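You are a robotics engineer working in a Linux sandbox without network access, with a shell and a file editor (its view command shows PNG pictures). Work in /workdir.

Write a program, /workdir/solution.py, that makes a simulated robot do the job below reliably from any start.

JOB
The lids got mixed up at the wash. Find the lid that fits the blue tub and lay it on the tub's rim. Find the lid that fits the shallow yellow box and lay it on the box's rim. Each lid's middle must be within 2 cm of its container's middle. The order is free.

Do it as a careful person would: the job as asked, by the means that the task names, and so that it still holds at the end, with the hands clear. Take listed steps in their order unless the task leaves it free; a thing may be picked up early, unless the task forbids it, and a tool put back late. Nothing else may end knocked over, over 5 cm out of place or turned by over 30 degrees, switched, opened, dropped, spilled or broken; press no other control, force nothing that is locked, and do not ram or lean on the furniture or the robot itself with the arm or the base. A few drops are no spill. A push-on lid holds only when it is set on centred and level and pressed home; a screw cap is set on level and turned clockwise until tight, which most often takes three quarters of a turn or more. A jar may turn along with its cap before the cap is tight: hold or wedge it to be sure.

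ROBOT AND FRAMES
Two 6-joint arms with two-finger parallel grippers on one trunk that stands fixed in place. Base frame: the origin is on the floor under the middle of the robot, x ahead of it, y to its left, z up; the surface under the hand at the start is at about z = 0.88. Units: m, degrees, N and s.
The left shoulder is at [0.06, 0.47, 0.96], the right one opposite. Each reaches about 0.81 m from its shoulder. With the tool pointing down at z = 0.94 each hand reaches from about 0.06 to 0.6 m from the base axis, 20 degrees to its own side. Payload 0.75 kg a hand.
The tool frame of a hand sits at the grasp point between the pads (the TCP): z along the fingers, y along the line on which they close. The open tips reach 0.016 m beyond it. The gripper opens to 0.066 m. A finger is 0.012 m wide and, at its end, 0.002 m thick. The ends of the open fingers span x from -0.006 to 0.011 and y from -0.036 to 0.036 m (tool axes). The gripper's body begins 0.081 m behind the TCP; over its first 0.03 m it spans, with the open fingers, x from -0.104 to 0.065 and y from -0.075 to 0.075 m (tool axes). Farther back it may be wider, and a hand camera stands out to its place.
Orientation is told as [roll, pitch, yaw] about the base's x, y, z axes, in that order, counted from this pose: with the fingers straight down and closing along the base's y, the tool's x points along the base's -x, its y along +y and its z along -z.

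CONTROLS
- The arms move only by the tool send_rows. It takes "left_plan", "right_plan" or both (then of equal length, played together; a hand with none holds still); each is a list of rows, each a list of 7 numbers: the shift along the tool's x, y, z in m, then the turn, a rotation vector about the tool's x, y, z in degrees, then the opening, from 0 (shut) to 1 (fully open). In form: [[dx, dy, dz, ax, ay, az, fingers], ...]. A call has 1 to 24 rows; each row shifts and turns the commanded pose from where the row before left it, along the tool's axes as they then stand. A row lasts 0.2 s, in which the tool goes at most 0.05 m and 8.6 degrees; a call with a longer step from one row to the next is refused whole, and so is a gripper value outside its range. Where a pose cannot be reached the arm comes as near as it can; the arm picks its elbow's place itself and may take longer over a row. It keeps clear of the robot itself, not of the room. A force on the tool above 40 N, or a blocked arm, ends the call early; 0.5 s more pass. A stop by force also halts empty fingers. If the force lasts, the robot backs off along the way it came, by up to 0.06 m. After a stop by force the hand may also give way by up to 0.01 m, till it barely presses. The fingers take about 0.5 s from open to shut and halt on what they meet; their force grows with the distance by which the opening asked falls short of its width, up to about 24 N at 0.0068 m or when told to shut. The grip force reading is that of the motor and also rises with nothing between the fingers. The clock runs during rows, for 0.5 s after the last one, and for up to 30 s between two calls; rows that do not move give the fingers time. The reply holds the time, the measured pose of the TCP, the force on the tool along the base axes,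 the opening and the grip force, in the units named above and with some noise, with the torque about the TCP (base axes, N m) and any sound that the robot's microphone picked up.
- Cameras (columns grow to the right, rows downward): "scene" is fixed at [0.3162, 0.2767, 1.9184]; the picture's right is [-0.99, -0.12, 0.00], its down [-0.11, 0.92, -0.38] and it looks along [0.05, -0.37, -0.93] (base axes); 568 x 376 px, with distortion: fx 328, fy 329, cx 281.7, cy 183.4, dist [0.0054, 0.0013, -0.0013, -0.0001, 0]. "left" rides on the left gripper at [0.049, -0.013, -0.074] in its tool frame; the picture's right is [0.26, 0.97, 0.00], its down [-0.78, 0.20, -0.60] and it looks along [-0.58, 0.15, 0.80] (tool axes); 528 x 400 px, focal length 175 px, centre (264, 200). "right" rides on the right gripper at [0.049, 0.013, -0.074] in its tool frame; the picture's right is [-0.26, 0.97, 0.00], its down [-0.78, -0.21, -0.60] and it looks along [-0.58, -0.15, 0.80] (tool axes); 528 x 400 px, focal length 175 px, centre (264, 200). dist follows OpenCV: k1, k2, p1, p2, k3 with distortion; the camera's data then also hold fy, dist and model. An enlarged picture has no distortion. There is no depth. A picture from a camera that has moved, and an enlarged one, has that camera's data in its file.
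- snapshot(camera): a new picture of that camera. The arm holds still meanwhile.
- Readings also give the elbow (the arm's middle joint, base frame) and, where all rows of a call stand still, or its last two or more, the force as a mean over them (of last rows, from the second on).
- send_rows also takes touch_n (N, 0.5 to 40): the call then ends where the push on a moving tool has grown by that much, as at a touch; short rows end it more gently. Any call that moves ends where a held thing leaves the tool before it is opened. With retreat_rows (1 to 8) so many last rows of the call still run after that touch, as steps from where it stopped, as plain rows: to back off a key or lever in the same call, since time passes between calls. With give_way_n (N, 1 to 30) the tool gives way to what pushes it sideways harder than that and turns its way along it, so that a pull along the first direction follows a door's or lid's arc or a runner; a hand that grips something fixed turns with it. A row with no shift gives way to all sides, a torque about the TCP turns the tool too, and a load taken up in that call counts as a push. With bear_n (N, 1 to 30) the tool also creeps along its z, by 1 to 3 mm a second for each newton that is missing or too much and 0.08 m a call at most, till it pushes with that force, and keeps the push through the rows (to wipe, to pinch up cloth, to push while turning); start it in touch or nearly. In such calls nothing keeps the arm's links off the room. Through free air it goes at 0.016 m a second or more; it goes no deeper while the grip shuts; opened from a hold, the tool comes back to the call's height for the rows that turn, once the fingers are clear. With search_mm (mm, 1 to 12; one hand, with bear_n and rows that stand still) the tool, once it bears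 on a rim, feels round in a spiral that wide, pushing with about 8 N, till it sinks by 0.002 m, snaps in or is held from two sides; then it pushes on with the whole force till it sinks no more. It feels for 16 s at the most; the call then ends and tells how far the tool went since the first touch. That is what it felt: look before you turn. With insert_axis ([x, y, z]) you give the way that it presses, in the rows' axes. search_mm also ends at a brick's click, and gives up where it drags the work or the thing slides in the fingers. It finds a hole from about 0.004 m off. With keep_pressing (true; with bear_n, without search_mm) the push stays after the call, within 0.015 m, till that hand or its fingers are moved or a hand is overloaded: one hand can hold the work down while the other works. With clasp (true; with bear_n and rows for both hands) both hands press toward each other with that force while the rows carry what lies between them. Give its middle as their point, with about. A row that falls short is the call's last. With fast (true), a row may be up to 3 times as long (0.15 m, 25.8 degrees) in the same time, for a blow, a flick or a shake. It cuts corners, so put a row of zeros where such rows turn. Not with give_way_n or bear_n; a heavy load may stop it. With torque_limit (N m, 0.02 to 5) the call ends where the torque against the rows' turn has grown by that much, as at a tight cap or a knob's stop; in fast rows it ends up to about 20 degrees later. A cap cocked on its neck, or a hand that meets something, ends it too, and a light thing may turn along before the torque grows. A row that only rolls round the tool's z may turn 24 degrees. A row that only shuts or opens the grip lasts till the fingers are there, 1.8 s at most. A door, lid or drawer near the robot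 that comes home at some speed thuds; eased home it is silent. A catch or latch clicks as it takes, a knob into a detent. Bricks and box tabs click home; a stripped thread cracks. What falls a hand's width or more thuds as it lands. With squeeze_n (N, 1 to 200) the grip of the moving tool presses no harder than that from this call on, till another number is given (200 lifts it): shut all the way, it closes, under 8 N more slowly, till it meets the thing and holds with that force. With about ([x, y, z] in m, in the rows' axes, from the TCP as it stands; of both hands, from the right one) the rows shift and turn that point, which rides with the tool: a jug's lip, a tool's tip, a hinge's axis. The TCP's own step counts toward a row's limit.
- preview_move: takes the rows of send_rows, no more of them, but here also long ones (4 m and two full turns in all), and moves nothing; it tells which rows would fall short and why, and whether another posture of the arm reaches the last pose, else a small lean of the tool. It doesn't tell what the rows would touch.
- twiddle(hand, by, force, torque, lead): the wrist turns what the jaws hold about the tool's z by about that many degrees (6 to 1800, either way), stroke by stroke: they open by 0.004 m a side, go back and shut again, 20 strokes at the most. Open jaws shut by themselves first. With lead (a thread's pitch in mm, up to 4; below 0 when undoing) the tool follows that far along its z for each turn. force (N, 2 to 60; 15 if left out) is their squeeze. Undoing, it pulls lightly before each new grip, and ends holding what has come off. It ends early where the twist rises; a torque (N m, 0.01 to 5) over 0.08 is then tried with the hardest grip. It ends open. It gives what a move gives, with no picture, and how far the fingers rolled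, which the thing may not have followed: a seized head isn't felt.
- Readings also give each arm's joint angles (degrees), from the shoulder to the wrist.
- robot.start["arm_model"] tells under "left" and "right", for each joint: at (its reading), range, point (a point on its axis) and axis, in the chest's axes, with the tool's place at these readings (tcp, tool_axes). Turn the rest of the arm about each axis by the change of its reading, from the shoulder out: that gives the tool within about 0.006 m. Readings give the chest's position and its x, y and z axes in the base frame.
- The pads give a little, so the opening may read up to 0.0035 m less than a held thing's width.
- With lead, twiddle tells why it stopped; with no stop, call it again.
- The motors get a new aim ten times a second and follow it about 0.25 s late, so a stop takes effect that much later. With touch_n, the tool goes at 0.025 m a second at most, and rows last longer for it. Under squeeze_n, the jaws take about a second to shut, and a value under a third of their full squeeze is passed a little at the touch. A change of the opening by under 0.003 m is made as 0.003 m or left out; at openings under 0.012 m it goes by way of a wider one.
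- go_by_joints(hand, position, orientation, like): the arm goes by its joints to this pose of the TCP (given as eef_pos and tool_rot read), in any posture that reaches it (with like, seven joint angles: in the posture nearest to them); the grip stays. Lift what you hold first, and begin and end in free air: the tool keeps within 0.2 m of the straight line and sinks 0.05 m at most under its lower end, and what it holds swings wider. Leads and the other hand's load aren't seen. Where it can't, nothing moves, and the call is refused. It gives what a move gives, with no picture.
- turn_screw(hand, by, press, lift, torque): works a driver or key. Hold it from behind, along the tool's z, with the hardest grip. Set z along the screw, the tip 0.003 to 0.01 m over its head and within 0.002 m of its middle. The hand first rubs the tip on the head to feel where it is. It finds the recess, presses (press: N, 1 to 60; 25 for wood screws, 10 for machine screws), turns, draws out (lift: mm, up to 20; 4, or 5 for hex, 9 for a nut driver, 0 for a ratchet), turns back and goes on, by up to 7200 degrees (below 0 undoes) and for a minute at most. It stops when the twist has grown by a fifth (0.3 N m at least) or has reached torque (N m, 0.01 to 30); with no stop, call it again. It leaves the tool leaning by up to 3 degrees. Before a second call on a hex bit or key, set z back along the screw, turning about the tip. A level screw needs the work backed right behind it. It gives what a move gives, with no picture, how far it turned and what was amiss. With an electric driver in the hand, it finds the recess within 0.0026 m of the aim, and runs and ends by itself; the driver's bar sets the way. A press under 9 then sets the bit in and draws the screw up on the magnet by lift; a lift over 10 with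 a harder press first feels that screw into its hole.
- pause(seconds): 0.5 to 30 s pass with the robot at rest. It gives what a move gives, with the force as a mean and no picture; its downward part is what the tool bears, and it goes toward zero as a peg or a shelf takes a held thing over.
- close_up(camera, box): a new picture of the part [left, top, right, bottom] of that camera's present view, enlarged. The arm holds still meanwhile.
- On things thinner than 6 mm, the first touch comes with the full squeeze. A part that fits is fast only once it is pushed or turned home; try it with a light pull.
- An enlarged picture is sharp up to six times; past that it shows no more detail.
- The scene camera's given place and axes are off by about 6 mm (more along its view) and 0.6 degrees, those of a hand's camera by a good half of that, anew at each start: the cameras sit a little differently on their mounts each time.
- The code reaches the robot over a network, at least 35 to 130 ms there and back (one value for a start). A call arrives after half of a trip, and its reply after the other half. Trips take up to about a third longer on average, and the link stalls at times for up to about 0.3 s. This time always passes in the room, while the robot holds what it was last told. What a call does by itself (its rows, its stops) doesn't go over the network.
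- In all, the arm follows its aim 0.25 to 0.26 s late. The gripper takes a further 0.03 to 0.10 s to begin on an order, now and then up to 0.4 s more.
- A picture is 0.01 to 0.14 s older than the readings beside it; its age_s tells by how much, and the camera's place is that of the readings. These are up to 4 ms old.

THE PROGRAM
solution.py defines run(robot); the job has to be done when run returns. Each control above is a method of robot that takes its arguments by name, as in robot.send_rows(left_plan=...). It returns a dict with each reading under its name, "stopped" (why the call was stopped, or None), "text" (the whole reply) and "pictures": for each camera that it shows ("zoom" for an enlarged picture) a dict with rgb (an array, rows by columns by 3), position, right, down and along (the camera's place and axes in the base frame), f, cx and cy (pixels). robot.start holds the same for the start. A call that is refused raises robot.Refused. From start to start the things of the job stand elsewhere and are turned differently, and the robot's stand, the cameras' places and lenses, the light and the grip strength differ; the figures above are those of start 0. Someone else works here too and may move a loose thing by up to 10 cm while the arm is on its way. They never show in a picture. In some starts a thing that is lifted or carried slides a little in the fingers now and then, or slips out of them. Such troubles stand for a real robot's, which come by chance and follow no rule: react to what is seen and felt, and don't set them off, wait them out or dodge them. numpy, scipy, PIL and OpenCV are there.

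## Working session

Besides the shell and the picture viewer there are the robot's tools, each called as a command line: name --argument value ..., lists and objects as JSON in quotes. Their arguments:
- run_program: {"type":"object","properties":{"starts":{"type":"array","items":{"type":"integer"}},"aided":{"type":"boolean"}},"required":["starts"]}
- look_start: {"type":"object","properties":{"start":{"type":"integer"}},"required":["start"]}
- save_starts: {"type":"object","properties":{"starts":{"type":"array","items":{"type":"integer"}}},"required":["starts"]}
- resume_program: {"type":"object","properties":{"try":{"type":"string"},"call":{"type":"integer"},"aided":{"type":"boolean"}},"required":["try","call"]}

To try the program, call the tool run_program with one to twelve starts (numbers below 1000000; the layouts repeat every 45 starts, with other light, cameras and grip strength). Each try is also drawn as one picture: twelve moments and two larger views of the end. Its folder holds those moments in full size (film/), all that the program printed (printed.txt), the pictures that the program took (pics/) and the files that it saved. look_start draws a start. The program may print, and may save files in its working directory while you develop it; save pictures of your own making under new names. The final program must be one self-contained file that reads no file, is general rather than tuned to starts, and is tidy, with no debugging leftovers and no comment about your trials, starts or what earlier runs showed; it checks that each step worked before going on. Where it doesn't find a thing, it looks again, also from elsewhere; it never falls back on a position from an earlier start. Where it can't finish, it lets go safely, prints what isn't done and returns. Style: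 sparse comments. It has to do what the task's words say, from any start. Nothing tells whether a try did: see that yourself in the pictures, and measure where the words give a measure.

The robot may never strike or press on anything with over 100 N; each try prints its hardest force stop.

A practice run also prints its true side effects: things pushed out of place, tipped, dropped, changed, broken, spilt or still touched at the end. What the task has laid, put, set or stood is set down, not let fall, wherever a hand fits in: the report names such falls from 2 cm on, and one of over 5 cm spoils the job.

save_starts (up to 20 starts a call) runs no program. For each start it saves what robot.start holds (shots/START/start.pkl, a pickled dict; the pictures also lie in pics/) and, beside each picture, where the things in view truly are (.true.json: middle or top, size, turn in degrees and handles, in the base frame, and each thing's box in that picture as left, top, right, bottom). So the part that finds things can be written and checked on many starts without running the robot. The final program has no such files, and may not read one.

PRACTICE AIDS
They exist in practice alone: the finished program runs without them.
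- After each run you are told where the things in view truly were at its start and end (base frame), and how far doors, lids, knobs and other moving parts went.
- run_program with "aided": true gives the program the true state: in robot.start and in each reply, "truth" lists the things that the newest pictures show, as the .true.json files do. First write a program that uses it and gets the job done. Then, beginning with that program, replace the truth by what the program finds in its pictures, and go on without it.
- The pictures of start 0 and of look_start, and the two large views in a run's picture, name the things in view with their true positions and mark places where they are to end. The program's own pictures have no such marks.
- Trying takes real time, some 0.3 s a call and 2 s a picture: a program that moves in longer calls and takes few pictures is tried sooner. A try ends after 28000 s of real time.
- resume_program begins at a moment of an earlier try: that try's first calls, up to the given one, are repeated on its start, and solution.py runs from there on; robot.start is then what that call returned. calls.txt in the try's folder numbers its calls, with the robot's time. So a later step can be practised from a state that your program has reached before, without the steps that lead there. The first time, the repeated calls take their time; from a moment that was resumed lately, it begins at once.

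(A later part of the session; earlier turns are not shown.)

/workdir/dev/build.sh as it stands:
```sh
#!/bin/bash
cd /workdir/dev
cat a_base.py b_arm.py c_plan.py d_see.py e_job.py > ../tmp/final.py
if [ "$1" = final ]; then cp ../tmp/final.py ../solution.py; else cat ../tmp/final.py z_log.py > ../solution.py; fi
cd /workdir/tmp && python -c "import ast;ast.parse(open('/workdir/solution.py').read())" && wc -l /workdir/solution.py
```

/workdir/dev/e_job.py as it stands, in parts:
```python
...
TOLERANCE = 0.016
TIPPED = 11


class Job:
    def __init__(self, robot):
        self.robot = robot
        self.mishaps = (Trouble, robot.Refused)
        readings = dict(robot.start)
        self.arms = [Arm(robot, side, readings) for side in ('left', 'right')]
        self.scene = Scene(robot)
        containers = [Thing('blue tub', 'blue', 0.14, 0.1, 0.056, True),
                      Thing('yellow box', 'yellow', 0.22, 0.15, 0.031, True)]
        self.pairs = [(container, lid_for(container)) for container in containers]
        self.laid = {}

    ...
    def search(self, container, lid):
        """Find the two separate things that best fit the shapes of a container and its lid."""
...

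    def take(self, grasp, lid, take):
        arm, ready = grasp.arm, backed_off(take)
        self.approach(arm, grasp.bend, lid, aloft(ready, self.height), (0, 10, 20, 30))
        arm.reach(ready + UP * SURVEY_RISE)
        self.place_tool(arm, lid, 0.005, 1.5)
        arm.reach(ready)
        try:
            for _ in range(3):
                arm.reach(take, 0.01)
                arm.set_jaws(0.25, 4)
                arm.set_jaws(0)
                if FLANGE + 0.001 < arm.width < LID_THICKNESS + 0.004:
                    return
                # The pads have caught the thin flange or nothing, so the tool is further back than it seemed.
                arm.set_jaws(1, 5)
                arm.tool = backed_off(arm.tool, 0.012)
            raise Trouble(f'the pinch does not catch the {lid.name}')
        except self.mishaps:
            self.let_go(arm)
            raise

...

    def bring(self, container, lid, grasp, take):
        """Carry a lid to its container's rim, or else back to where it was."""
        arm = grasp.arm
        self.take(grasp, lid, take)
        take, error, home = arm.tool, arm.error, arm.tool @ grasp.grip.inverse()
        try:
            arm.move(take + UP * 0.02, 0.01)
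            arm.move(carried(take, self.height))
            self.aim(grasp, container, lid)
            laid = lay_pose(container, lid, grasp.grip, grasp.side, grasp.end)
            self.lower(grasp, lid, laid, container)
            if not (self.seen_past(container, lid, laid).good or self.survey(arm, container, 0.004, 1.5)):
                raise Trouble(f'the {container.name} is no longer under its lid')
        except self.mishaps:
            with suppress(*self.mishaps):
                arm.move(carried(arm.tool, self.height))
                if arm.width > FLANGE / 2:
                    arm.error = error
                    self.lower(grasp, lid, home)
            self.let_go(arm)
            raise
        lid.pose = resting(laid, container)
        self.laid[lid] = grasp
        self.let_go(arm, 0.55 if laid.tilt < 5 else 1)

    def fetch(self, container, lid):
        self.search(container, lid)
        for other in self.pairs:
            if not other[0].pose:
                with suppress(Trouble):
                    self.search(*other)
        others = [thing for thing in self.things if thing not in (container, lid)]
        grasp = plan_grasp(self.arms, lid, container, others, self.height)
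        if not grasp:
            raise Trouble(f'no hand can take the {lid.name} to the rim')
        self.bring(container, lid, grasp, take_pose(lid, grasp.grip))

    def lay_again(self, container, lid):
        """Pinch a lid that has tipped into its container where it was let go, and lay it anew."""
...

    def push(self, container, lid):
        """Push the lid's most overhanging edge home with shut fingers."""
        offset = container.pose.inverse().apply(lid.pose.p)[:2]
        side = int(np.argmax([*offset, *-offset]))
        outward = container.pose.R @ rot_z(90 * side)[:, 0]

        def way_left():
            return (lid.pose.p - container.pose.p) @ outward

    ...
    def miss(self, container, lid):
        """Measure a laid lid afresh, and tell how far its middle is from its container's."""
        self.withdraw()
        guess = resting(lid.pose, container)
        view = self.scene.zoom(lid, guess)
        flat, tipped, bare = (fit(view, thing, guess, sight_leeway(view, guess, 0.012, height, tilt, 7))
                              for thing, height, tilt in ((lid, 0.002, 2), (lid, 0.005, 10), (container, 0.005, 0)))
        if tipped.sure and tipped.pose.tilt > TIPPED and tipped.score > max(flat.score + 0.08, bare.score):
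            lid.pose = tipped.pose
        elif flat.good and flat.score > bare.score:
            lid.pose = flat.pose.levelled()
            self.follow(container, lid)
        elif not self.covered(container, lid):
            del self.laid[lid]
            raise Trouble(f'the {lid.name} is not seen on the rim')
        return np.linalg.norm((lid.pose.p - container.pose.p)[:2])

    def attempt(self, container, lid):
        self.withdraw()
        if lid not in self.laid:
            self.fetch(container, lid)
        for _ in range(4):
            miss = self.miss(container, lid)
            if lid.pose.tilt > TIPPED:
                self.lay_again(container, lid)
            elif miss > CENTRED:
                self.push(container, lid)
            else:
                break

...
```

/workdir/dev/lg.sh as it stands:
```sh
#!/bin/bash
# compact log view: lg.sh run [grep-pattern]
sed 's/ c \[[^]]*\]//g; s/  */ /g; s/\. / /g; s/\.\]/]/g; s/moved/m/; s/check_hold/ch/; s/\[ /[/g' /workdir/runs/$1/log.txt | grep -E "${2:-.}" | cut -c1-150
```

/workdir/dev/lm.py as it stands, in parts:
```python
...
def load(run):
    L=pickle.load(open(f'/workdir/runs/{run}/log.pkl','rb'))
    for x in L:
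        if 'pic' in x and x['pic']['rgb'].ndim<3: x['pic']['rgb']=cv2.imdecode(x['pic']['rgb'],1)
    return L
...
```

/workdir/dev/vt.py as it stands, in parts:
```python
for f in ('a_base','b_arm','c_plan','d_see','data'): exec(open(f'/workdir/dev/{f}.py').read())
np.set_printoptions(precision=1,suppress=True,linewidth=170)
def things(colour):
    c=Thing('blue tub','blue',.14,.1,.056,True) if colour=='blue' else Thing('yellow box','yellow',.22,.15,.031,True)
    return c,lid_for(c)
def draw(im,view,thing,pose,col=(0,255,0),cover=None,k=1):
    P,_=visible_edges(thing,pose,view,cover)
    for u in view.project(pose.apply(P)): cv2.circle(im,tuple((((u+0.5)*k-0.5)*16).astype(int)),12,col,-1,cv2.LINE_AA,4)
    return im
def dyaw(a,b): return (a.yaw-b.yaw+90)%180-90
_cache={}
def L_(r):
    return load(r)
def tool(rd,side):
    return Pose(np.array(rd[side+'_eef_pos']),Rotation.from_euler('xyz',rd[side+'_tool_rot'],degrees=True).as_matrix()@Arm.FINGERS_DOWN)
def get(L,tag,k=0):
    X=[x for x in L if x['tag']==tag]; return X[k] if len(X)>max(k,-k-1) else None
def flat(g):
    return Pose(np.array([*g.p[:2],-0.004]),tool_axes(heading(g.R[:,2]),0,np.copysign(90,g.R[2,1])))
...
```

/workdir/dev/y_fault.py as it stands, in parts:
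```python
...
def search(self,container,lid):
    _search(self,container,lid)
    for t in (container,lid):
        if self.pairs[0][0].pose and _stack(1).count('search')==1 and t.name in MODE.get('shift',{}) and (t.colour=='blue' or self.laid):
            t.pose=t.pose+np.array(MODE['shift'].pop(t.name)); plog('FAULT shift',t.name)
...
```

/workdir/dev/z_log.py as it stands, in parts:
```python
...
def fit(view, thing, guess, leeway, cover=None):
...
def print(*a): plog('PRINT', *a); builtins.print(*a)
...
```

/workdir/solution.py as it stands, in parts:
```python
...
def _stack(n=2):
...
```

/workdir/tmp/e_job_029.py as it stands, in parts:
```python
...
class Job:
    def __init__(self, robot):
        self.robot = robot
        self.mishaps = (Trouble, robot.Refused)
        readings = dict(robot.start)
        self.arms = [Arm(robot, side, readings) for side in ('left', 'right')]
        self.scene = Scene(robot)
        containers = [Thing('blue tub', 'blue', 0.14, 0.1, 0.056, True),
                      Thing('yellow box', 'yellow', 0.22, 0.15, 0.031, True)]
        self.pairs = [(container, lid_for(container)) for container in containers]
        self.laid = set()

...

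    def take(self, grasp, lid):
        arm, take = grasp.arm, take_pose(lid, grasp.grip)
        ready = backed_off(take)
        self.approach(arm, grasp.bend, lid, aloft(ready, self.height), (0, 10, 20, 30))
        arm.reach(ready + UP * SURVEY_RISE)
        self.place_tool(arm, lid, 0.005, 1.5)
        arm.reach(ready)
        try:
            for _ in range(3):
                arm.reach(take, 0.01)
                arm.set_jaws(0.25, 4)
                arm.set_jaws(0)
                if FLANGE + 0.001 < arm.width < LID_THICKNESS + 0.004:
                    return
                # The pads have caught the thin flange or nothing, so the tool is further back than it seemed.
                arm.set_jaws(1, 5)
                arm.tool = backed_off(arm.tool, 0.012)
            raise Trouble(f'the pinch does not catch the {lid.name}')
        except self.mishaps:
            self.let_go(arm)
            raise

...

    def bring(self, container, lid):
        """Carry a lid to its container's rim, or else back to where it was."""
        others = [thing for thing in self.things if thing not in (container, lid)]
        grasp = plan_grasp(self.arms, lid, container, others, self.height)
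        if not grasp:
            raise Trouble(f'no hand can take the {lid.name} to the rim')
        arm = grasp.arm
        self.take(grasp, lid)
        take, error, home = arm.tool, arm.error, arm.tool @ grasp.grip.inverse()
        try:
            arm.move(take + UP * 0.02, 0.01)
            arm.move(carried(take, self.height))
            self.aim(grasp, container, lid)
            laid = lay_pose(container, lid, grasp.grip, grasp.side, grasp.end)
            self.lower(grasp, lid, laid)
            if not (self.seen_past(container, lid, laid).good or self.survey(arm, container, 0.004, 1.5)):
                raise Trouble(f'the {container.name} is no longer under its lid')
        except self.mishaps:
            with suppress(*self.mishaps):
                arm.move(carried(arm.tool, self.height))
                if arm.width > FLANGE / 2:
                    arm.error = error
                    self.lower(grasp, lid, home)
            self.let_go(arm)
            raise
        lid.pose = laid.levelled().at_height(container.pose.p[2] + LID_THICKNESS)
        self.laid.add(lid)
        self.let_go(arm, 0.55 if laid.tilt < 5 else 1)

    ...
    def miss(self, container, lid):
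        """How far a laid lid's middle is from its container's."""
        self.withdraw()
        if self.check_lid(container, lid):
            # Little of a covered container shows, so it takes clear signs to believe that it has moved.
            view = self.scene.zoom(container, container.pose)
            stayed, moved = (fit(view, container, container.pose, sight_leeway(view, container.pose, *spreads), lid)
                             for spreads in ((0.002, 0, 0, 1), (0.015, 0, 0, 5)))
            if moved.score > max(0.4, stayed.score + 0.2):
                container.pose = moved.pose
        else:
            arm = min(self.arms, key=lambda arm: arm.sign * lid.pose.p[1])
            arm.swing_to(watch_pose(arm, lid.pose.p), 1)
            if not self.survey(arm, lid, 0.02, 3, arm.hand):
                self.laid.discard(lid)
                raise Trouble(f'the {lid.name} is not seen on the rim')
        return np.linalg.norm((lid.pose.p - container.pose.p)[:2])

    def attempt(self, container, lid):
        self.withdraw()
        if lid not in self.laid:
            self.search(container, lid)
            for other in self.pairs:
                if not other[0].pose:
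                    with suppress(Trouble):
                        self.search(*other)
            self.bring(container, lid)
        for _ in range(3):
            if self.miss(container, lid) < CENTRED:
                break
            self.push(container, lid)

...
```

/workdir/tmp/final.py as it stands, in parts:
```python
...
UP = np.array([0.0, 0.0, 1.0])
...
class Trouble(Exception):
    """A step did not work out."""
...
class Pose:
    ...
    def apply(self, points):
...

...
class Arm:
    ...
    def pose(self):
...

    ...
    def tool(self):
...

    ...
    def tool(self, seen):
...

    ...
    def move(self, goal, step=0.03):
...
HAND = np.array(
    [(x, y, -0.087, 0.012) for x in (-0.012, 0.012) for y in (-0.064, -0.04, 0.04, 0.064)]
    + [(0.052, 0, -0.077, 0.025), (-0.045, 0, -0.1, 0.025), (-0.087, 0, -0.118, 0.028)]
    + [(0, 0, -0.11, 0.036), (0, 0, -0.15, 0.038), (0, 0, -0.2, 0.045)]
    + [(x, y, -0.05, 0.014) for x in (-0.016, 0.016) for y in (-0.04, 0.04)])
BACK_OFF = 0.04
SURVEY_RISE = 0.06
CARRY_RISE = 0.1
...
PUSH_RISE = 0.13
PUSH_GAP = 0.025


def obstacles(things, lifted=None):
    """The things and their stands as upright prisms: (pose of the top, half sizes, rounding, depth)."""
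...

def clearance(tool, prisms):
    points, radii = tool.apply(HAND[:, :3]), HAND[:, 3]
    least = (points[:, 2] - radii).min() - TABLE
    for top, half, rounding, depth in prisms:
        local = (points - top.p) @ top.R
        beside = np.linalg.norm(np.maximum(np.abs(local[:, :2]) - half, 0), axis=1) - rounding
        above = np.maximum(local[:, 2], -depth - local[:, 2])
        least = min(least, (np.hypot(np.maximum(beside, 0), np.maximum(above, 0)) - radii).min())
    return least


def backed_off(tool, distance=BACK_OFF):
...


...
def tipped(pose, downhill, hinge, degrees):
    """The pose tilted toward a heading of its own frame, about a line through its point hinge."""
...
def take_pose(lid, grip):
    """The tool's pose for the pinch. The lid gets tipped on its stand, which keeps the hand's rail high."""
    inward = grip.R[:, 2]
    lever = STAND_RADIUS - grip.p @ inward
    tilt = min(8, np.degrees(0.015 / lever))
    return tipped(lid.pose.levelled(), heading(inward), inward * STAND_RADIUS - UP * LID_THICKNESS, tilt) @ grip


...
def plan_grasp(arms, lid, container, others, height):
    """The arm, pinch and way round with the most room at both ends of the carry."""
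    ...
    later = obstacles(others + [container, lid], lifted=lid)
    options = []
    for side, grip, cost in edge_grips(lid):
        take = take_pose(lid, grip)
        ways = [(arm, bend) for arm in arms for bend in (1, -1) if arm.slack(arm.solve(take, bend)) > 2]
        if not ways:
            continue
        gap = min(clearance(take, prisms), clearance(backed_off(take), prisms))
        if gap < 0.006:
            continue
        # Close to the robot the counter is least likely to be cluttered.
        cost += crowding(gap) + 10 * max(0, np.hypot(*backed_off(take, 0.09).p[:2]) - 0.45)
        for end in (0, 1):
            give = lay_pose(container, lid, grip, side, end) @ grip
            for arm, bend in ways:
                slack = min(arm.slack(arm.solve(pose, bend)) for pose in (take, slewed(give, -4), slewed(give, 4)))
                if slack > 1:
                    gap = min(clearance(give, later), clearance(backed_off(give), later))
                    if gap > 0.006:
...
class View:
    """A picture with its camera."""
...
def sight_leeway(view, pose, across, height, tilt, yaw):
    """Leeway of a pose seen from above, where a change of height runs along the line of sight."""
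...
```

```bash
cd /workdir/dev; cat v.py | head -30; python v.py 3 0.8 033_start27:24,30,26 033_start193:24 033_start225:24,25
```

```text
# usage: v.py cols scale run:idx,idx ... ; overlays fits (green) and guesses (red)
exec(open('/workdir/dev/vt.py').read())
ims=[];ls=[]
for a in sys.argv[3:]:
    r,ii=a.split(':'); L=load(r)
    for i in ii.split(','):
        x=L[int(i)]; im=x['pic']['rgb'].copy()
        for f in x['fits'][-1:] if x['tag']!='search' else sorted(x['fits'],key=lambda f:f['score'])[-1:]:
            v=View({**x['pic'],'position':f['cam']}); th=things('blue' if 'blue' in f['name'] else 'yellow')[f['name'].startswith('lid')]
            P=Pose(*f['guess']); cv2.polylines(im,[v.project(P.apply(outline(th,count=2)[0])).astype(np.int32)],True,(255,0,0),1,cv2.LINE_AA)
            draw(im,v,th,Pose(*f['pose']))
        ims.append(im); ls.append(r+' #'+i+' '+x['tag'])
montage(ims,ls,int(sys.argv[1]),float(sys.argv[2]))
```

View /workdir/tmp/a.png

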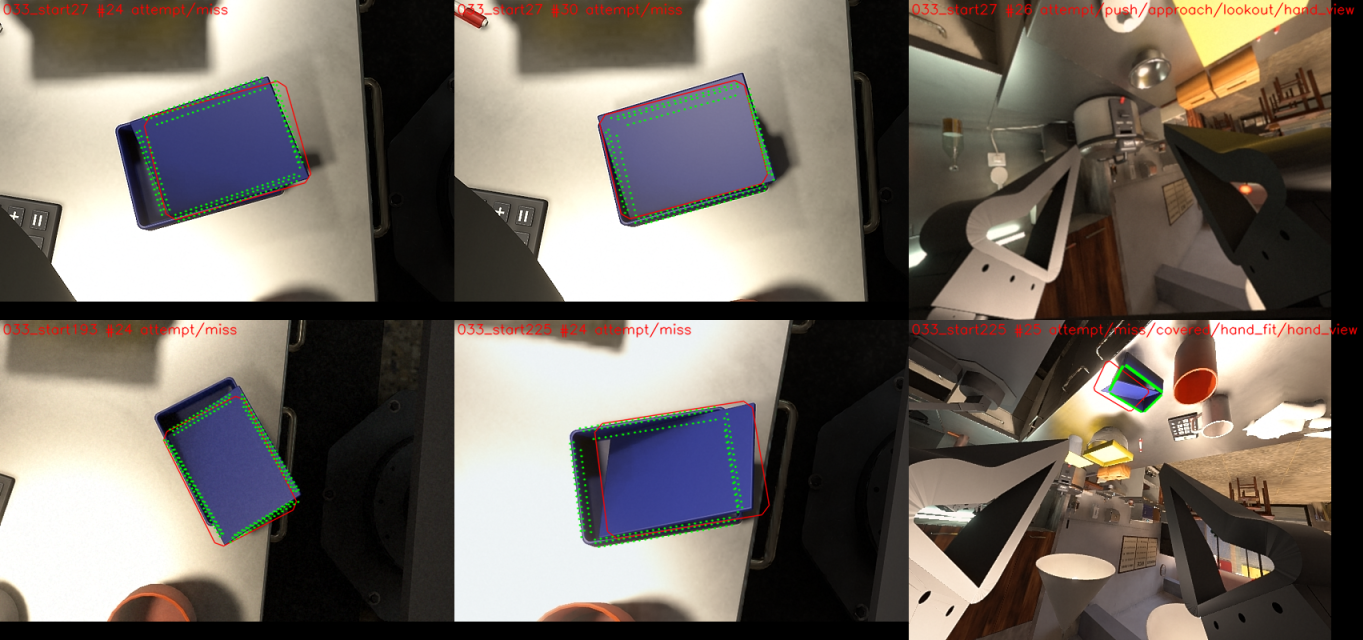

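```bash
cd /workdir/dev; cat vt.py; cat > t30.py <<'E'
exec(open('/workdir/dev/vt.py').read())
import glob,os
from multiprocessing import Pool
def work(r):
    out=[]
    try: L=load(r)
    except Exception: return out
    last=None
    for i,x in enumerate(L):
        if not x['tag'].endswith('attempt/miss') or not x['fits']: continue
        f=x['fits'][0]
        if not f['name'].startswith('lid'): continue
        col='blue' if 'blue' in f['name'] else 'yellow'
        c,l=things(col); v=View({**x['pic'],'position':f['cam']},f['cast']); g=Pose(*f['guess'])
        T=x['truth'].get('blue tub lid' if col=='blue' else 'yellow food box lid')
        flat=fit(v,l,g,sight_leeway(v,g,0.012,0.002,2,7)); bare=fit(v,c,g,sight_leeway(v,g,0.012,0.005,0,7))
        rs=[fit(v,l,tipped(g,d,np.zeros(3),22),sight_leeway(v,g,0.012,0.005,7,5)) for d in (55,125,235,305)]
        b=max(rs,key=lambda r:r.score)
        out.append((r,i,col[0],T and T.get('tilt'),flat.score,bare.score,b.score,b.pose.tilt,b.sure,[(round(r.score,2),round(r.pose.tilt)) for r in rs]))
    return out
if __name__=='__main__':
    runs=[os.path.basename(d) for p in sys.argv[1:] for d in sorted(glob.glob('/workdir/runs/'+p))]
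    R=sum(Pool(os.cpu_count()).map(work,runs),[])
    n=0
    for r in R:
        if (r[3] or 0)>6 or (r[7]>9 and r[6]>r[4]-0.08): print(r[0],r[1],r[2],'true',r[3],'flat %.2f bare %.2f tip %.2f t%.0f'%r[4:8],r[8],[(float(a),b) for a,b in r[9]])
    print(len(R))
E
nproc; time python t30.py '030_*' '031_*' '032_*' '033_*' 2>&1 | tail -50
```

```text
for f in ('a_base','b_arm','c_plan','d_see','data'): exec(open(f'/workdir/dev/{f}.py').read())
np.set_printoptions(precision=1,suppress=True,linewidth=170)
def things(colour):
    c=Thing('blue tub','blue',.14,.1,.056,True) if colour=='blue' else Thing('yellow box','yellow',.22,.15,.031,True)
    return c,lid_for(c)
def draw(im,view,thing,pose,col=(0,255,0),cover=None,k=1):
    P,_=visible_edges(thing,pose,view,cover)
    for u in view.project(pose.apply(P)): cv2.circle(im,tuple((((u+0.5)*k-0.5)*16).astype(int)),12,col,-1,cv2.LINE_AA,4)
    return im
def dyaw(a,b): return (a.yaw-b.yaw+90)%180-90
_cache={}
def L_(r):
    return load(r)
def tool(rd,side):
    return Pose(np.array(rd[side+'_eef_pos']),Rotation.from_euler('xyz',rd[side+'_tool_rot'],degrees=True).as_matrix()@Arm.FINGERS_DOWN)
def get(L,tag,k=0):
    X=[x for x in L if x['tag']==tag]; return X[k] if len(X)>max(k,-k-1) else None
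def flat(g):
    return Pose(np.array([*g.p[:2],-0.004]),tool_axes(heading(g.R[:,2]),0,np.copysign(90,g.R[2,1])))
scene_leeway=sight_leeway
2
032_start193 24 b true 2 flat 0.74 bare 0.22 tip 0.77 t10 True [(0.73, 10), (0.72, 9), (0.77, 10), (0.76, 10)]
032_start193 30 b true 0 flat 0.74 bare 0.22 tip 0.79 t12 True [(0.73, 10), (0.74, 11), (0.79, 12), (0.75, 9)]
032_start225 24 b true 2 flat 0.73 bare 0.23 tip 0.77 t17 True [(0.75, 15), (0.77, 17), (0.69, 3), (0.73, 6)]
032_start225 30 b true 0 flat 0.72 bare 0.23 tip 0.76 t17 True [(0.76, 17), (0.75, 18), (0.73, 4), (0.75, 4)]
032_start27 24 b true 2 flat 0.75 bare 0.22 tip 0.76 t14 True [(0.76, 11), (0.76, 14), (0.69, 11), (0.67, 5)]
032_start27 30 b true 0 flat 0.79 bare 0.24 tip 0.79 t15 True [(0.79, 6), (0.79, 15), (0.76, 7), (0.77, 2)]
033_start193 24 b true 24 flat 0.34 bare 0.30 tip 0.66 t26 True [(0.66, 26), (0.55, 26), (0.5, 26), (0.43, 21)]
033_start193 60 b true 24 flat 0.33 bare 0.31 tip 0.67 t26 True [(0.67, 26), (0.56, 26), (0.52, 26), (0.47, 19)]
033_start193 64 b true 24 flat 0.35 bare 0.31 tip 0.67 t26 True [(0.67, 26), (0.56, 26), (0.52, 26), (0.47, 18)]
033_start193 68 b true 24 flat 0.35 bare 0.32 tip 0.68 t26 True [(0.68, 26), (0.56, 26), (0.52, 26), (0.46, 18)]
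033_start225 24 b true 35 flat 0.38 bare 0.41 tip 0.52 t35 True [(0.22, 19), (0.35, 42), (0.35, 28), (0.52, 35)]
033_start27 24 b true 29 flat 0.41 bare 0.32 tip 0.65 t27 True [(0.65, 27), (0.53, 27), (0.44, 23), (0.43, 9)]
033_start27 30 b true 18 flat 0.64 bare 0.32 tip 0.77 t17 True [(0.77, 17), (0.61, 19), (0.61, 19), (0.65, 14)]
033_start27 60 b true 18 flat 0.65 bare 0.32 tip 0.79 t17 True [(0.79, 17), (0.61, 19), (0.62, 19), (0.65, 14)]
033_start27 64 b true 18 flat 0.64 bare 0.32 tip 0.79 t17 True [(0.79, 17), (0.61, 19), (0.62, 19), (0.65, 14)]
033_start27 68 b true 18 flat 0.65 bare 0.32 tip 0.78 t17 True [(0.78, 17), (0.61, 18), (0.62, 19), (0.64, 14)]
033_start49 24 b true 2 flat 0.84 bare 0.27 tip 0.82 t12 True [(0.8, 6), (0.79, 4), (0.81, 11), (0.82, 12)]
033_start49 30 b true 0 flat 0.82 bare 0.26 tip 0.82 t13 True [(0.79, 6), (0.77, 5), (0.79, 12), (0.82, 13)]
72
real	0m50.013s
user	1m36.864s
sys	0m0.947s
```

```bash
cd /workdir/dev; python - <<'E'
def sub(s,a,b):
    assert s.count(a)==1,(a,s.count(a))
    return s.replace(a,b)
c=open('c_plan.py').read()
c=sub(c,"BACK_OFF = 0.04\n","OPEN_TIPS = np.array([(0, y, 0.011, 0.007) for y in (-0.035, 0.035)])\nBACK_OFF = 0.04\n")
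c=sub(c,"PUSH_GAP = 0.025\n","PUSH_GAP = 0.025\nTIPPED = 11\n")
c=sub(c,"""def clearance(tool, prisms):
    points, radii = tool.apply(HAND[:, :3]), HAND[:, 3]""","""def clearance(tool, prisms, balls=HAND):
    points, radii = tool.apply(balls[:, :3]), balls[:, 3]""")
c=sub(c,'''    """The tool's pose for the pinch. The lid gets tipped on its stand, which keeps the hand's rail high."""
''','''    """The tool's pose for the pinch. A level lid gets tipped on its stand, which keeps the hand's rail high."""
    if lid.pose.tilt > TIPPED:
        return lid.pose @ grip
''')
c=sub(c,"        if gap < 0.006:\n            continue\n        # Close","        if gap < 0.006 or clearance(take, obstacles([container]), OPEN_TIPS) < 0:\n            continue\n        # Close")
open('c_plan.py','w').write(c)
s=open('e_job.py').read()
s=sub(s,"TIPPED = 11\n","")
s=sub(s,"self.laid = {}","self.laid = set()")
s=sub(s,"""    def take(self, grasp, lid, take):
        arm, ready = grasp.arm, backed_off(take)
""","""    def take(self, grasp, lid):
        arm, take = grasp.arm, take_pose(lid, grasp.grip)
        ready = backed_off(take)
""")
s=sub(s,'''    def bring(self, container, lid, grasp, take):
        """Carry a lid to its container's rim, or else back to where it was."""
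        arm = grasp.arm
        self.take(grasp, lid, take)
''','''    def bring(self, container, lid):
        """Carry a lid to its container's rim, or else back to where it was."""
        others = [thing for thing in self.things if thing not in (container, lid)]
        grasp = plan_grasp(self.arms, lid, container, others, self.height)
        if not grasp:
            raise Trouble(f'no hand can take the {lid.name} to the rim')
        arm = grasp.arm
        self.take(grasp, lid)
''')
s=sub(s,"arm.move(take + UP * 0.02, 0.01)","arm.move(take + UP * 0.035, 0.012)")
s=sub(s,"self.laid[lid] = grasp","self.laid.add(lid)")
a=s.index("    def fetch(self"); b=s.index("    def push(self")
s=s[:a]+s[b:]
s=sub(s,'''        flat, tipped, bare = (fit(view, thing, guess, sight_leeway(view, guess, 0.012, height, tilt, 7))
                              for thing, height, tilt in ((lid, 0.002, 2), (lid, 0.005, 10), (container, 0.005, 0)))
        if tipped.sure and tipped.pose.tilt > TIPPED and tipped.score > max(flat.score + 0.08, bare.score):
            lid.pose = tipped.pose
''','''        flat = fit(view, lid, guess, sight_leeway(view, guess, 0.012, 0.002, 2, 7))
        bare = fit(view, container, guess, sight_leeway(view, guess, 0.012, 0.005, 0, 7))
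        dips = (tipped(guess, corner, np.zeros(3), 22) for corner in (55, 125, 235, 305))
        dipped = max((fit(view, lid, dip, sight_leeway(view, guess, 0.012, 0.005, 7, 5)) for dip in dips),
                     key=lambda result: result.score)
        if dipped.sure and dipped.pose.tilt > TIPPED and dipped.score > max(flat.score + 0.08, bare.score):
            lid.pose = dipped.pose
''')
s=sub(s,'''"""Measure a laid lid afresh, and tell how far its middle is from its container's."""''','''"""Measure a laid lid afresh, flat or with a corner dipped in, and tell how far it is off centre."""''')
s=sub(s,"del self.laid[lid]","self.laid.discard(lid)")
s=sub(s,"""            self.fetch(container, lid)
""","""            self.search(container, lid)
            for other in self.pairs:
                if not other[0].pose:
                    with suppress(Trouble):
                        self.search(*other)
            self.bring(container, lid)
""")
s=sub(s,"self.lay_again(container, lid)","self.bring(container, lid)")
open('e_job.py','w').write(s)
f=open('y_fault.py').read()
f=sub(f,"_stack(1).count('search')==1 and","")
f=f[:f.index("MODES=[")]+"MODES=[(-168,dict(S,by=.007,up=.01)),(-160,dict(S,by=-.008,up=.005)),(-5,dict(S,by=-.011,up=.012)),(-111,dict(S,by=.011,up=.012)),(-57,dict(S,by=.012,up=.005)),(80,dict(S,by=-.012,up=.014))]\n"
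open('y_fault.py','w').write(f)
E
./build.sh; cat y_fault.py >> ../solution.py; python -c "import ast;ast.parse(open('/workdir/solution.py').read())"; awk 'length>120{print FILENAME": "FNR}' ../tmp/final.py
cat > t31.py <<'E'
exec(open('/workdir/dev/vt.py').read())
import types
print(open('/workdir/dev/plantest.py').read()[:900])
E
python t31.py
```

```text
1246 /workdir/solution.py
import pickle,json,time,sys
for f in ('a_base','b_arm','c_plan'): exec(open(f'/workdir/dev/{f}.py').read())
np.set_printoptions(precision=3,suppress=True)
class Rb: pass
def load(i):
    T={}
    for c in ['scene','left','right']:
        for t in json.load(open(f'/workdir/shots/{i}/pics/000_{c}.true.json'))['things']: T[t['name']]=t
    r=Rb(); r.start=pickle.load(open(f'/workdir/shots/{i}/start.pkl','rb'))
    tub=Thing('blue tub','blue',.14,.1,.056,True); box=Thing('yellow food box','yellow',.22,.15,.031,True)
    th=[tub,lid_for(tub),box,lid_for(box)]
    for t,n in zip(th,['blue tub','blue tub lid','yellow food box','yellow food box lid']):
        x=T[n]; t.pose=Pose(np.array([*x['centre'][:2],x['foot_top_z'][1]]),rot_z(x['yaw']+(90 if 'yellow' in n else 0)))
    return r,th
if __name__=='__main__':
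  for i in range(20):
    r,th=load(i); rd=dict(r.start); arms=[Arm(r,s,rd) for s i
```

run_program --starts '[27,193,225,65,66,53]' --aided true

```text
start 27: the program ran to its end; ended at 214 s after 205 calls; force stops 0; side effects: none; picture: runs/034_start27/film.png
truly, at the start (base frame, m): blue tub lid middle [0.42, 0.17, 1.009], turned -180.0 degrees; blue tub middle [0.463, -0.011, 0.908], turned -168.0 degrees; yellow food box lid middle [0.48, -0.5, 1.009], turned 90.0 degrees; yellow food box middle [0.56, -0.27, 1.006], turned 180.0 degrees; mixing bowl middle [0.56, -0.27, 0.935], turned 90.0 degrees; sugar pot middle [0.42, 0.17, 0.942], turned 90.0 degrees; measuring cup middle [0.48, -0.5, 0.943], turned 90.0 degrees
truly, at the end (base frame, m): blue tub lid middle [0.464, -0.011, 0.936], turned -167.0 degrees; blue tub middle [0.466, -0.011, 0.908], turned -168.0 degrees; yellow food box lid middle [0.56, -0.27, 1.022], turned -180.0 degrees; yellow food box middle [0.56, -0.27, 1.006], turned -180.0 degrees; sugar pot lid middle [0.42, -0.662, 0.915], turned 90.0 degrees; measuring cup middle [0.48, -0.5, 0.943], turned 90.0 degrees
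truly, parts that move: calculator clear key slides from 0 (shut) to 2 (open) mm: -0 at the start, -0 to -0 on the way, -0 at the end; calculator zero key slides from 0 (shut) to 2 (open) mm: -0 at the start, -0 to -0 on the way, -0 at the end; calculator divide key slides from 0 (shut) to 2 (open) mm: -0 at the start, -0 to -0 on the way, -0 at the end; calculator equals key slides from 0 (shut) to 2 (open) mm: -0 at the start, -0 to -0 on the way, -0 at the end; calculator two key slides from 0 (shut) to 2 (open) mm: -0 at the start, -0 to -0 on the way, -0 at the end; calculator three key slides from 0 (shut) to 2 (open) mm: -0 at the start, -0 to -0 on the way, -0 at the end; calculator plus key slides from 0 (shut) to 2 (open) mm: -0 at the start, -0 to -0 on the way, -0 at the end; calculator five key slides from 0 (shut) to 2 (open) mm: -0 at the start, -0 to -0 on the way, -0 at the end

start 193: the program ran to its end; ended at 235 s after 216 calls; force stops 0; side effects: none; picture: runs/034_start193/film.png
truly, at the start (base frame, m): blue tub lid middle [0.47, 0.17, 1.009], turned -180.0 degrees; blue tub middle [0.417, -0.031, 0.908], turned -57.0 degrees; yellow food box lid middle [0.53, -0.5, 1.009], turned 90.0 degrees; yellow food box middle [0.61, -0.27, 1.006], turned 180.0 degrees; sugar pot middle [0.47, 0.17, 0.942], turned 90.0 degrees; measuring cup middle [0.53, -0.5, 0.943], turned 90.0 degrees; mixing bowl middle [0.61, -0.27, 0.935], turned 90.0 degrees; top counter drawer middle [0.593, 0.399, 0.744], slid to 0.0 (shut 0.0, open 0.46); mug middle [0.667, 0.166, 0.936], turned -85.0 degrees
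truly, at the end (base frame, m): blue tub lid middle [0.415, -0.033, 0.936], turned 122.0 degrees; blue tub middle [0.417, -0.031, 0.908], turned -57.0 degrees; yellow food box lid middle [0.611, -0.27, 1.022], turned -179.0 degrees; yellow food box middle [0.61, -0.27, 1.006], turned -180.0 degrees; sugar pot lid middle [0.409, -0.7, 0.915], turned 90.0 degrees; measuring cup middle [0.53, -0.5, 0.943], turned 90.0 degrees
truly, parts that move: top counter drawer slides from 0 (shut) to 460 (open) mm: 0 at the start, 0 to 0 on the way, 0 at the end; calculator zero key slides from 0 (shut) to 2 (open) mm: -0 at the start, -0 to -0 on the way, -0 at the end; calculator divide key slides from 0 (shut) to 2 (open) mm: -0 at the start, -0 to -0 on the way, -0 at the end; calculator clear key slides from 0 (shut) to 2 (open) mm: -0 at the start, -0 to -0 on the way, -0 at the end; calculator equals key slides from 0 (shut) to 2 (open) mm: -0 at the start, -0 to -0 on the way, -0 at the end; calculator two key slides from 0 (shut) to 2 (open) mm: -0 at the start, -0 to -0 on the way, -0 at the end; calculator one key slides from 0 (shut) to 2 (open) mm: -0 at the start, -0 to -0 on the way, -0 at the end; calculator three key slides from 0 (shut) to 2 (open) mm: -0 at the start, -0 to -0 on the way, -0 at the end

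start 225: the program ran to its end; ended at 195 s after 186 calls; force stops 0; side effects: none; picture: runs/034_start225/film.png
truly, at the start (base frame, m): blue tub lid middle [0.42, 0.27, 1.009], turned -180.0 degrees; blue tub middle [0.395, 0.11, 0.908], turned -160.0 degrees; yellow food box lid middle [0.48, -0.4, 1.009], turned 90.0 degrees; yellow food box middle [0.56, -0.17, 1.006], turned 180.0 degrees; sugar pot middle [0.42, 0.27, 0.942], turned 90.0 degrees; mixing bowl middle [0.56, -0.17, 0.935], turned 90.0 degrees; measuring cup middle [0.48, -0.4, 0.943], turned 90.0 degrees; calculator equals key middle [0.62, 0.137, 0.899], slid to -0.0 (shut 0.0, open 0.002); calculator divide key middle [0.625, 0.16, 0.899], slid to -0.0 (shut 0.0, open 0.002); calculator zero key middle [0.63, 0.184, 0.899], slid to -0.0 (shut 0.0, open 0.002); calculator plus key middle [0.643, 0.132, 0.899], slid to -0.0 (shut 0.0, open 0.002); mug middle [0.617, 0.266, 0.936], turned -85.0 degrees; calculator three key middle [0.648, 0.156, 0.899], slid to -0.0 (shut 0.0, open 0.002)
truly, at the end (base frame, m): blue tub lid middle [0.396, 0.111, 0.936], turned -158.0 degrees; blue tub middle [0.395, 0.11, 0.908], turned -160.0 degrees; yellow food box lid middle [0.559, -0.162, 1.024], turned -179.0 degrees; yellow food box middle [0.56, -0.17, 1.006], turned 180.0 degrees; sugar pot lid middle [0.453, -0.6, 0.915], turned 90.0 degrees; measuring cup middle [0.48, -0.4, 0.943], turned 90.0 degrees
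truly, parts that move: calculator equals key slides from 0 (shut) to 2 (open) mm: -0 at the start, -0 to -0 on the way, -0 at the end; calculator divide key slides from 0 (shut) to 2 (open) mm: -0 at the start, -0 to -0 on the way, -0 at the end; calculator zero key slides from 0 (shut) to 2 (open) mm: -0 at the start, -0 to -0 on the way, -0 at the end; calculator plus key slides from 0 (shut) to 2 (open) mm: -0 at the start, -0 to -0 on the way, -0 at the end; calculator three key slides from 0 (shut) to 2 (open) mm: -0 at the start, -0 to -0 on the way, -0 at the end; calculator one key slides from 0 (shut) to 2 (open) mm: -0 at the start, -0 to -0 on the way, -0 at the end; calculator two key slides from 0 (shut) to 2 (open) mm: -0 at the start, -0 to -0 on the way, -0 at the end; calculator four key slides from 0 (shut) to 2 (open) mm: -0 at the start, -0 to -0 on the way, -0 at the end
yellow box: no hand can push the lid of the yellow box further

start 65: the program ran to its end; ended at 235 s after 217 calls; force stops 0; side effects: none; picture: runs/034_start65/film.png
truly, at the start (base frame, m): blue tub lid middle [0.42, 0.27, 1.009], turned -180.0 degrees; blue tub middle [0.42, 0.018, 0.908], turned -5.0 degrees; yellow food box lid middle [0.48, -0.4, 1.009], turned 90.0 degrees; yellow food box middle [0.56, -0.17, 1.006], turned 180.0 degrees; sugar pot middle [0.42, 0.27, 0.942], turned 90.0 degrees; measuring cup middle [0.48, -0.4, 0.943], turned 90.0 degrees; mixing bowl middle [0.56, -0.17, 0.935], turned 90.0 degrees; mug middle [0.617, 0.266, 0.936], turned -85.0 degrees
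truly, at the end (base frame, m): blue tub lid middle [0.419, 0.019, 0.936], turned 175.0 degrees; blue tub middle [0.42, 0.016, 0.908], turned -6.0 degrees; yellow food box lid middle [0.564, -0.169, 1.022], turned 179.0 degrees; yellow food box middle [0.564, -0.172, 1.006], turned 179.0 degrees; sugar pot lid middle [0.455, -0.6, 0.915], turned 90.0 degrees; measuring cup middle [0.48, -0.4, 0.943], turned 90.0 degrees
truly, parts that move: calculator clear key slides from 0 (shut) to 2 (open) mm: -0 at the start, -0 to -0 on the way, -0 at the end; calculator zero key slides from 0 (shut) to 2 (open) mm: -0 at the start, -0 to -0 on the way, -0 at the end; calculator divide key slides from 0 (shut) to 2 (open) mm: -0 at the start, -0 to -0 on the way, -0 at the end; calculator equals key slides from 0 (shut) to 2 (open) mm: -0 at the start, -0 to -0 on the way, -0 at the end; calculator one key slides from 0 (shut) to 2 (open) mm: -0 at the start, -0 to -0 on the way, -0 at the end; calculator two key slides from 0 (shut) to 2 (open) mm: -0 at the start, -0 to -0 on the way, -0 at the end; calculator three key slides from 0 (shut) to 2 (open) mm: -0 at the start, -0 to -0 on the way, -0 at the end; calculator plus key slides from 0 (shut) to 2 (open) mm: -0 at the start, -0 to -0 on the way, -0 at the end

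start 66: the program ran to its end; ended at 205 s after 188 calls; force stops 0; side effects: none; picture: runs/034_start66/film.png
truly, at the start (base frame, m): blue tub lid middle [0.47, 0.22, 1.009], turned -180.0 degrees; blue tub middle [0.413, -0.037, 0.908], turned -111.0 degrees; yellow food box lid middle [0.53, -0.45, 1.009], turned 90.0 degrees; yellow food box middle [0.61, -0.22, 1.006], turned 180.0 degrees; sugar pot middle [0.47, 0.22, 0.942], turned 90.0 degrees; mixing bowl middle [0.61, -0.22, 0.935], turned 90.0 degrees; measuring cup middle [0.53, -0.45, 0.943], turned 90.0 degrees
truly, at the end (base frame, m): blue tub lid middle [0.412, -0.036, 0.936], turned -112.0 degrees; blue tub middle [0.414, -0.037, 0.908], turned -111.0 degrees; yellow food box lid middle [0.609, -0.221, 1.022], turned 180.0 degrees; yellow food box middle [0.61, -0.22, 1.006], turned -180.0 degrees; sugar pot lid middle [0.431, -0.65, 0.915], turned 90.0 degrees; measuring cup middle [0.53, -0.45, 0.943], turned 90.0 degrees
truly, parts that move: calculator clear key slides from 0 (shut) to 2 (open) mm: -0 at the start, -0 to -0 on the way, -0 at the end; calculator zero key slides from 0 (shut) to 2 (open) mm: -0 at the start, -0 to -0 on the way, -0 at the end; calculator one key slides from 0 (shut) to 2 (open) mm: -0 at the start, -0 to -0 on the way, -0 at the end; calculator divide key slides from 0 (shut) to 2 (open) mm: -0 at the start, -0 to -0 on the way, -0 at the end; calculator two key slides from 0 (shut) to 2 (open) mm: -0 at the start, -0 to -0 on the way, -0 at the end; top counter drawer slides from 0 (shut) to 460 (open) mm: 0 at the start, 0 to 0 on the way, 0 at the end; calculator four key slides from 0 (shut) to 2 (open) mm: -0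 at the start, -0 to -0 on the way, -0 at the end; calculator equals key slides from 0 (shut) to 2 (open) mm: -0 at the start, -0 to -0 on the way, -0 at the end

start 53: the program ran to its end; ended at 177 s after 173 calls; force stops 0; side effects: none; picture: runs/034_start53/film.png
truly, at the start (base frame, m): blue tub lid middle [0.42, 0.22, 1.009], turned -180.0 degrees; blue tub middle [0.432, -0.025, 0.908], turned 80.0 degrees; yellow food box lid middle [0.48, -0.45, 1.009], turned 90.0 degrees; yellow food box middle [0.56, -0.22, 1.006], turned 180.0 degrees; sugar pot middle [0.42, 0.22, 0.942], turned 90.0 degrees; mixing bowl middle [0.56, -0.22, 0.935], turned 90.0 degrees; measuring cup middle [0.48, -0.45, 0.943], turned 90.0 degrees; mug middle [0.617, 0.216, 0.936], turned -85.0 degrees; top counter drawer middle [0.543, 0.449, 0.744], slid to 0.0 (shut 0.0, open 0.46)
truly, at the end (base frame, m): blue tub lid middle [0.428, -0.02, 0.936], turned -101.0 degrees; blue tub middle [0.431, -0.023, 0.908], turned 80.0 degrees; yellow food box lid middle [0.559, -0.216, 1.025], turned 177.0 degrees; yellow food box middle [0.56, -0.22, 1.006], turned 180.0 degrees; sugar pot lid middle [0.371, -0.65, 0.915], turned 90.0 degrees; measuring cup middle [0.48, -0.45, 0.943], turned 90.0 degrees
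truly, parts that move: top counter drawer slides from 0 (shut) to 460 (open) mm: 0 at the start, 0 to 0 on the way, 0 at the end; calculator zero key slides from 0 (shut) to 2 (open) mm: -0 at the start, -0 to -0 on the way, -0 at the end; calculator one key slides from 0 (shut) to 2 (open) mm: -0 at the start, -0 to -0 on the way, -0 at the end; calculator divide key slides from 0 (shut) to 2 (open) mm: -0 at the start, -0 to -0 on the way, -0 at the end; calculator two key slides from 0 (shut) to 2 (open) mm: -0 at the start, -0 to -0 on the way, -0 at the end; calculator equals key slides from 0 (shut) to 2 (open) mm: -0 at the start, -0 to -0 on the way, -0 at the end; calculator three key slides from 0 (shut) to 2 (open) mm: -0 at the start, -0 to -0 on the way, -0 at the end; calculator four key slides from 0 (shut) to 2 (open) mm: -0 at the start, -0 to -0 on the way, -0 at the end
```

```bash
cd /workdir/runs; for r in 27 193 225 65 66 53; do echo == $r; ../dev/lg.sh 034_start$r 'FAULT|PRINT|NOTE|CHANGED|SOUND|shut.*take|miss lid|covered|END' | grep -v unfinished | awk '{k=$1 $2; if(k!=p || $1 !~ /#/) print; p=k}' | sed 's/ m \[.*rel/ rel/; s/attempt\///' | cut -c1-100 | head -16; done
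```

```text
== 27
 shut bring/take left w 0.0069 E [7.1 -15.7 1.6] 3.0 t 33.4
FAULT sideblue
 #24 miss lidb s0.52 u0.57 rel [19 3 9] y0 t26
 shut bring/take right w 0.0069 E [-9.8 -6.8 7.6] 1.0 t 79.1
 #37 miss lidb s0.72 u0.78 rel [30 -1 7] y1 t2
 #43 miss lidb s0.72 u0.79 rel [2 -0 4] y1 t0
 shut bring/take right w 0.0069 E [12.1 10.8 2.5] 4.0 t 144.2
FAULT sideyellow
 #63 miss lidy s0.70 u0.79 rel [8 -36 8] y-1 t0
 #69 miss lidy s0.82 u0.89 rel [7 0 6] y0 t1
CHANGED tissue box [0.915, -0.518, 0.924] [0.905, -0.655, 0.924] 197.4
CHANGED tissue box [0.905, -0.655, 0.924] [0.915, -0.518, 0.924] 199.4
CHANGED tissue box [0.915, -0.518, 0.924] [0.905, -0.655, 0.924] 199.4
CHANGED tissue box [0.905, -0.655, 0.924] [0.915, -0.518, 0.924] 200.2
CHANGED tissue box [0.915, -0.518, 0.924] [0.905, -0.655, 0.924] 200.2
CHANGED tissue box [0.905, -0.655, 0.924] [0.915, -0.518, 0.924] 201.1
== 193
 shut bring/take left w 0.0071 E [13.9 7.2 -9.2] 3.3 t 37.4
FAULT sideblue
 #24 miss lidb s0.34 u0.39 BAD rel [-21 -7 10] y3 t24
 shut bring/take left w 0.0071 E [15.9 4.9 6.2] 3.1 t 79.1
 #37 miss lidb s0.75 u0.83 rel [-32 -1 7] y-1 t2
 #43 miss lidb s0.77 u0.84 rel [1 -3 4] y-1 t0
 shut bring/take right w 0.0071 E [-5.3 -1.7 11.6] 2.4 t 153.3
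FAULT sideyellow
 #63 miss lidy s0.76 u0.86 rel [12 -26 8] y0 t0
 #69 miss lidy s0.82 u0.89 rel [10 1 6] y1 t1
CHANGED tissue box [0.965, -0.518, 0.924] [0.955, -0.655, 0.924] 215.5
CHANGED tissue box [0.955, -0.655, 0.924] [0.965, -0.518, 0.924] 217.6
CHANGED tissue box [0.965, -0.518, 0.924] [0.955, -0.655, 0.924] 217.6
CHANGED tissue box [0.955, -0.655, 0.924] [0.965, -0.518, 0.924] 218.4
CHANGED tissue box [0.965, -0.518, 0.924] [0.955, -0.655, 0.924] 218.4
CHANGED tissue box [0.955, -0.655, 0.924] [0.965, -0.518, 0.924] 219.2
== 225
NOTE withdraw None [('left hand out of reach, approached as far as the arm can', 'row 3 (row 3: join
 shut bring/take left w 0.0069 E [7.5 12.6 2.6] 1.5 t 31.7
FAULT sideblue
 #24 miss lidb s0.40 u0.56 rel [19 -1 10] y-1 t32
 shut bring/take right w 0.0069 E [10.1 -4.4 -21.2] 1.9 t 77.9
 #37 miss lidb s0.71 u0.78 rel [28 -1 7] y1 t2
 #43 miss lidb s0.72 u0.79 rel [-1 -1 4] y2 t0
 shut bring/take right w 0.0069 E [6.1 7.3 -0.8] 6.1 t 144.4
FAULT sideyellow
 #63 miss lidy s0.73 u0.80 rel [-7 -35 8] y0 t0
 #69 miss lidy s0.78 u0.85 rel [-8 -1 6] y1 t1
PRINT yellow box: no hand can push the lid of the yellow box further
END 191.2 rel [-1 -1 4] y2 t0 | rel [-8 -1 6] y1 t1
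== 65
 shut bring/take left w 0.007 E [-5.8 14.4 20.3] 3.4 t 30.6
FAULT sideblue
 #24 miss lidb s0.20 u0.30 BAD rel [-16 5 6] y-4 t38
 shut bring/take left w 0.007 E [-5.7 -0.7 13.9] 3.4 t 69.5
 #37 miss lidb s0.73 u0.81 rel [-25 2 7] y1 t2
 #42 miss lidb s0.76 u0.83 rel [-1 3 4] y1 t0
 shut bring/take right w 0.007 E [20 2.9 -14.2] 4.3 t 138.6
FAULT sideyellow
 #62 miss lidy s0.47 u0.53 rel [0 -47 31] y-4 t21
 shut bring/take right w 0.007 E [4.1 -9.3 10.9] 4.3 t 182.0
 #77 miss lidy s0.73 u0.80 rel [-4 -26 6] y0 t2
 #83 miss lidy s0.73 u0.79 rel [-3 -0 4] y0 t0
END 229.8 rel [-1 3 4] y1 t0 | rel [-3 -0 4] y0 t0
== 66
NOTE withdraw None [('left hand out of reach, approached as far as the arm can', 'row 2 (row 2: join
 shut bring/take left w 0.0068 E [0.2 -6.1 7.2] 2.2 t 34.6
FAULT sideblue
 #24 miss lidb s0.78 u0.87 rel [13 -20 8] y-3 t0
 #30 miss lidb s0.80 u0.88 rel [11 -2 6] y-1 t2
 #36 miss lidb s0.73 u0.81 rel [-0 -2 4] y-1 t0
NOTE bring/take/approach None [('right hand out of reach, approached as far as the arm can', 'row 2 
 shut bring/take right w 0.0068 E [-3.2 -19.3 22.2] 3.4 t 134.1
FAULT sideyellow
 #56 miss lidy s0.67 u0.76 rel [13 -31 8] y0 t0
 #62 miss lidy s0.79 u0.86 rel [12 -1 6] y0 t1
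CHANGED tissue box [0.965, -0.468, 0.924] [0.955, -0.605, 0.924] 187.2
CHANGED tissue box [0.955, -0.605, 0.924] [0.965, -0.468, 0.924] 189.2
CHANGED tissue box [0.965, -0.468, 0.924] [0.955, -0.605, 0.924] 189.2
CHANGED tissue box [0.955, -0.605, 0.924] [0.965, -0.468, 0.924] 189.9
CHANGED tissue box [0.965, -0.468, 0.924] [0.955, -0.605, 0.924] 189.9
== 53
 shut bring/take left w 0.0067 E [-12.4 20.1 -1.6] 3.5 t 34.7
FAULT sideblue
 #25 miss lidb s0.76 u0.84 rel [10 17 8] y3 t0
 #31 miss lidb s0.72 u0.81 rel [10 2 6] y2 t2
 #37 miss lidb s0.72 u0.79 rel [2 3 4] y-1 t0
 shut bring/take right w 0.0069 E [8.1 -11.7 -6.1] 3.1 t 129.4
FAULT sideyellow
 #57 miss lidy s0.65 u0.74 rel [-4 -37 7] y-2 t2
 #63 miss lidy s0.72 u0.80 rel [-4 -1 7] y-3 t2
END 173.8 rel [2 3 4] y-1 t0 | rel [-4 -1 7] y-3 t2
```

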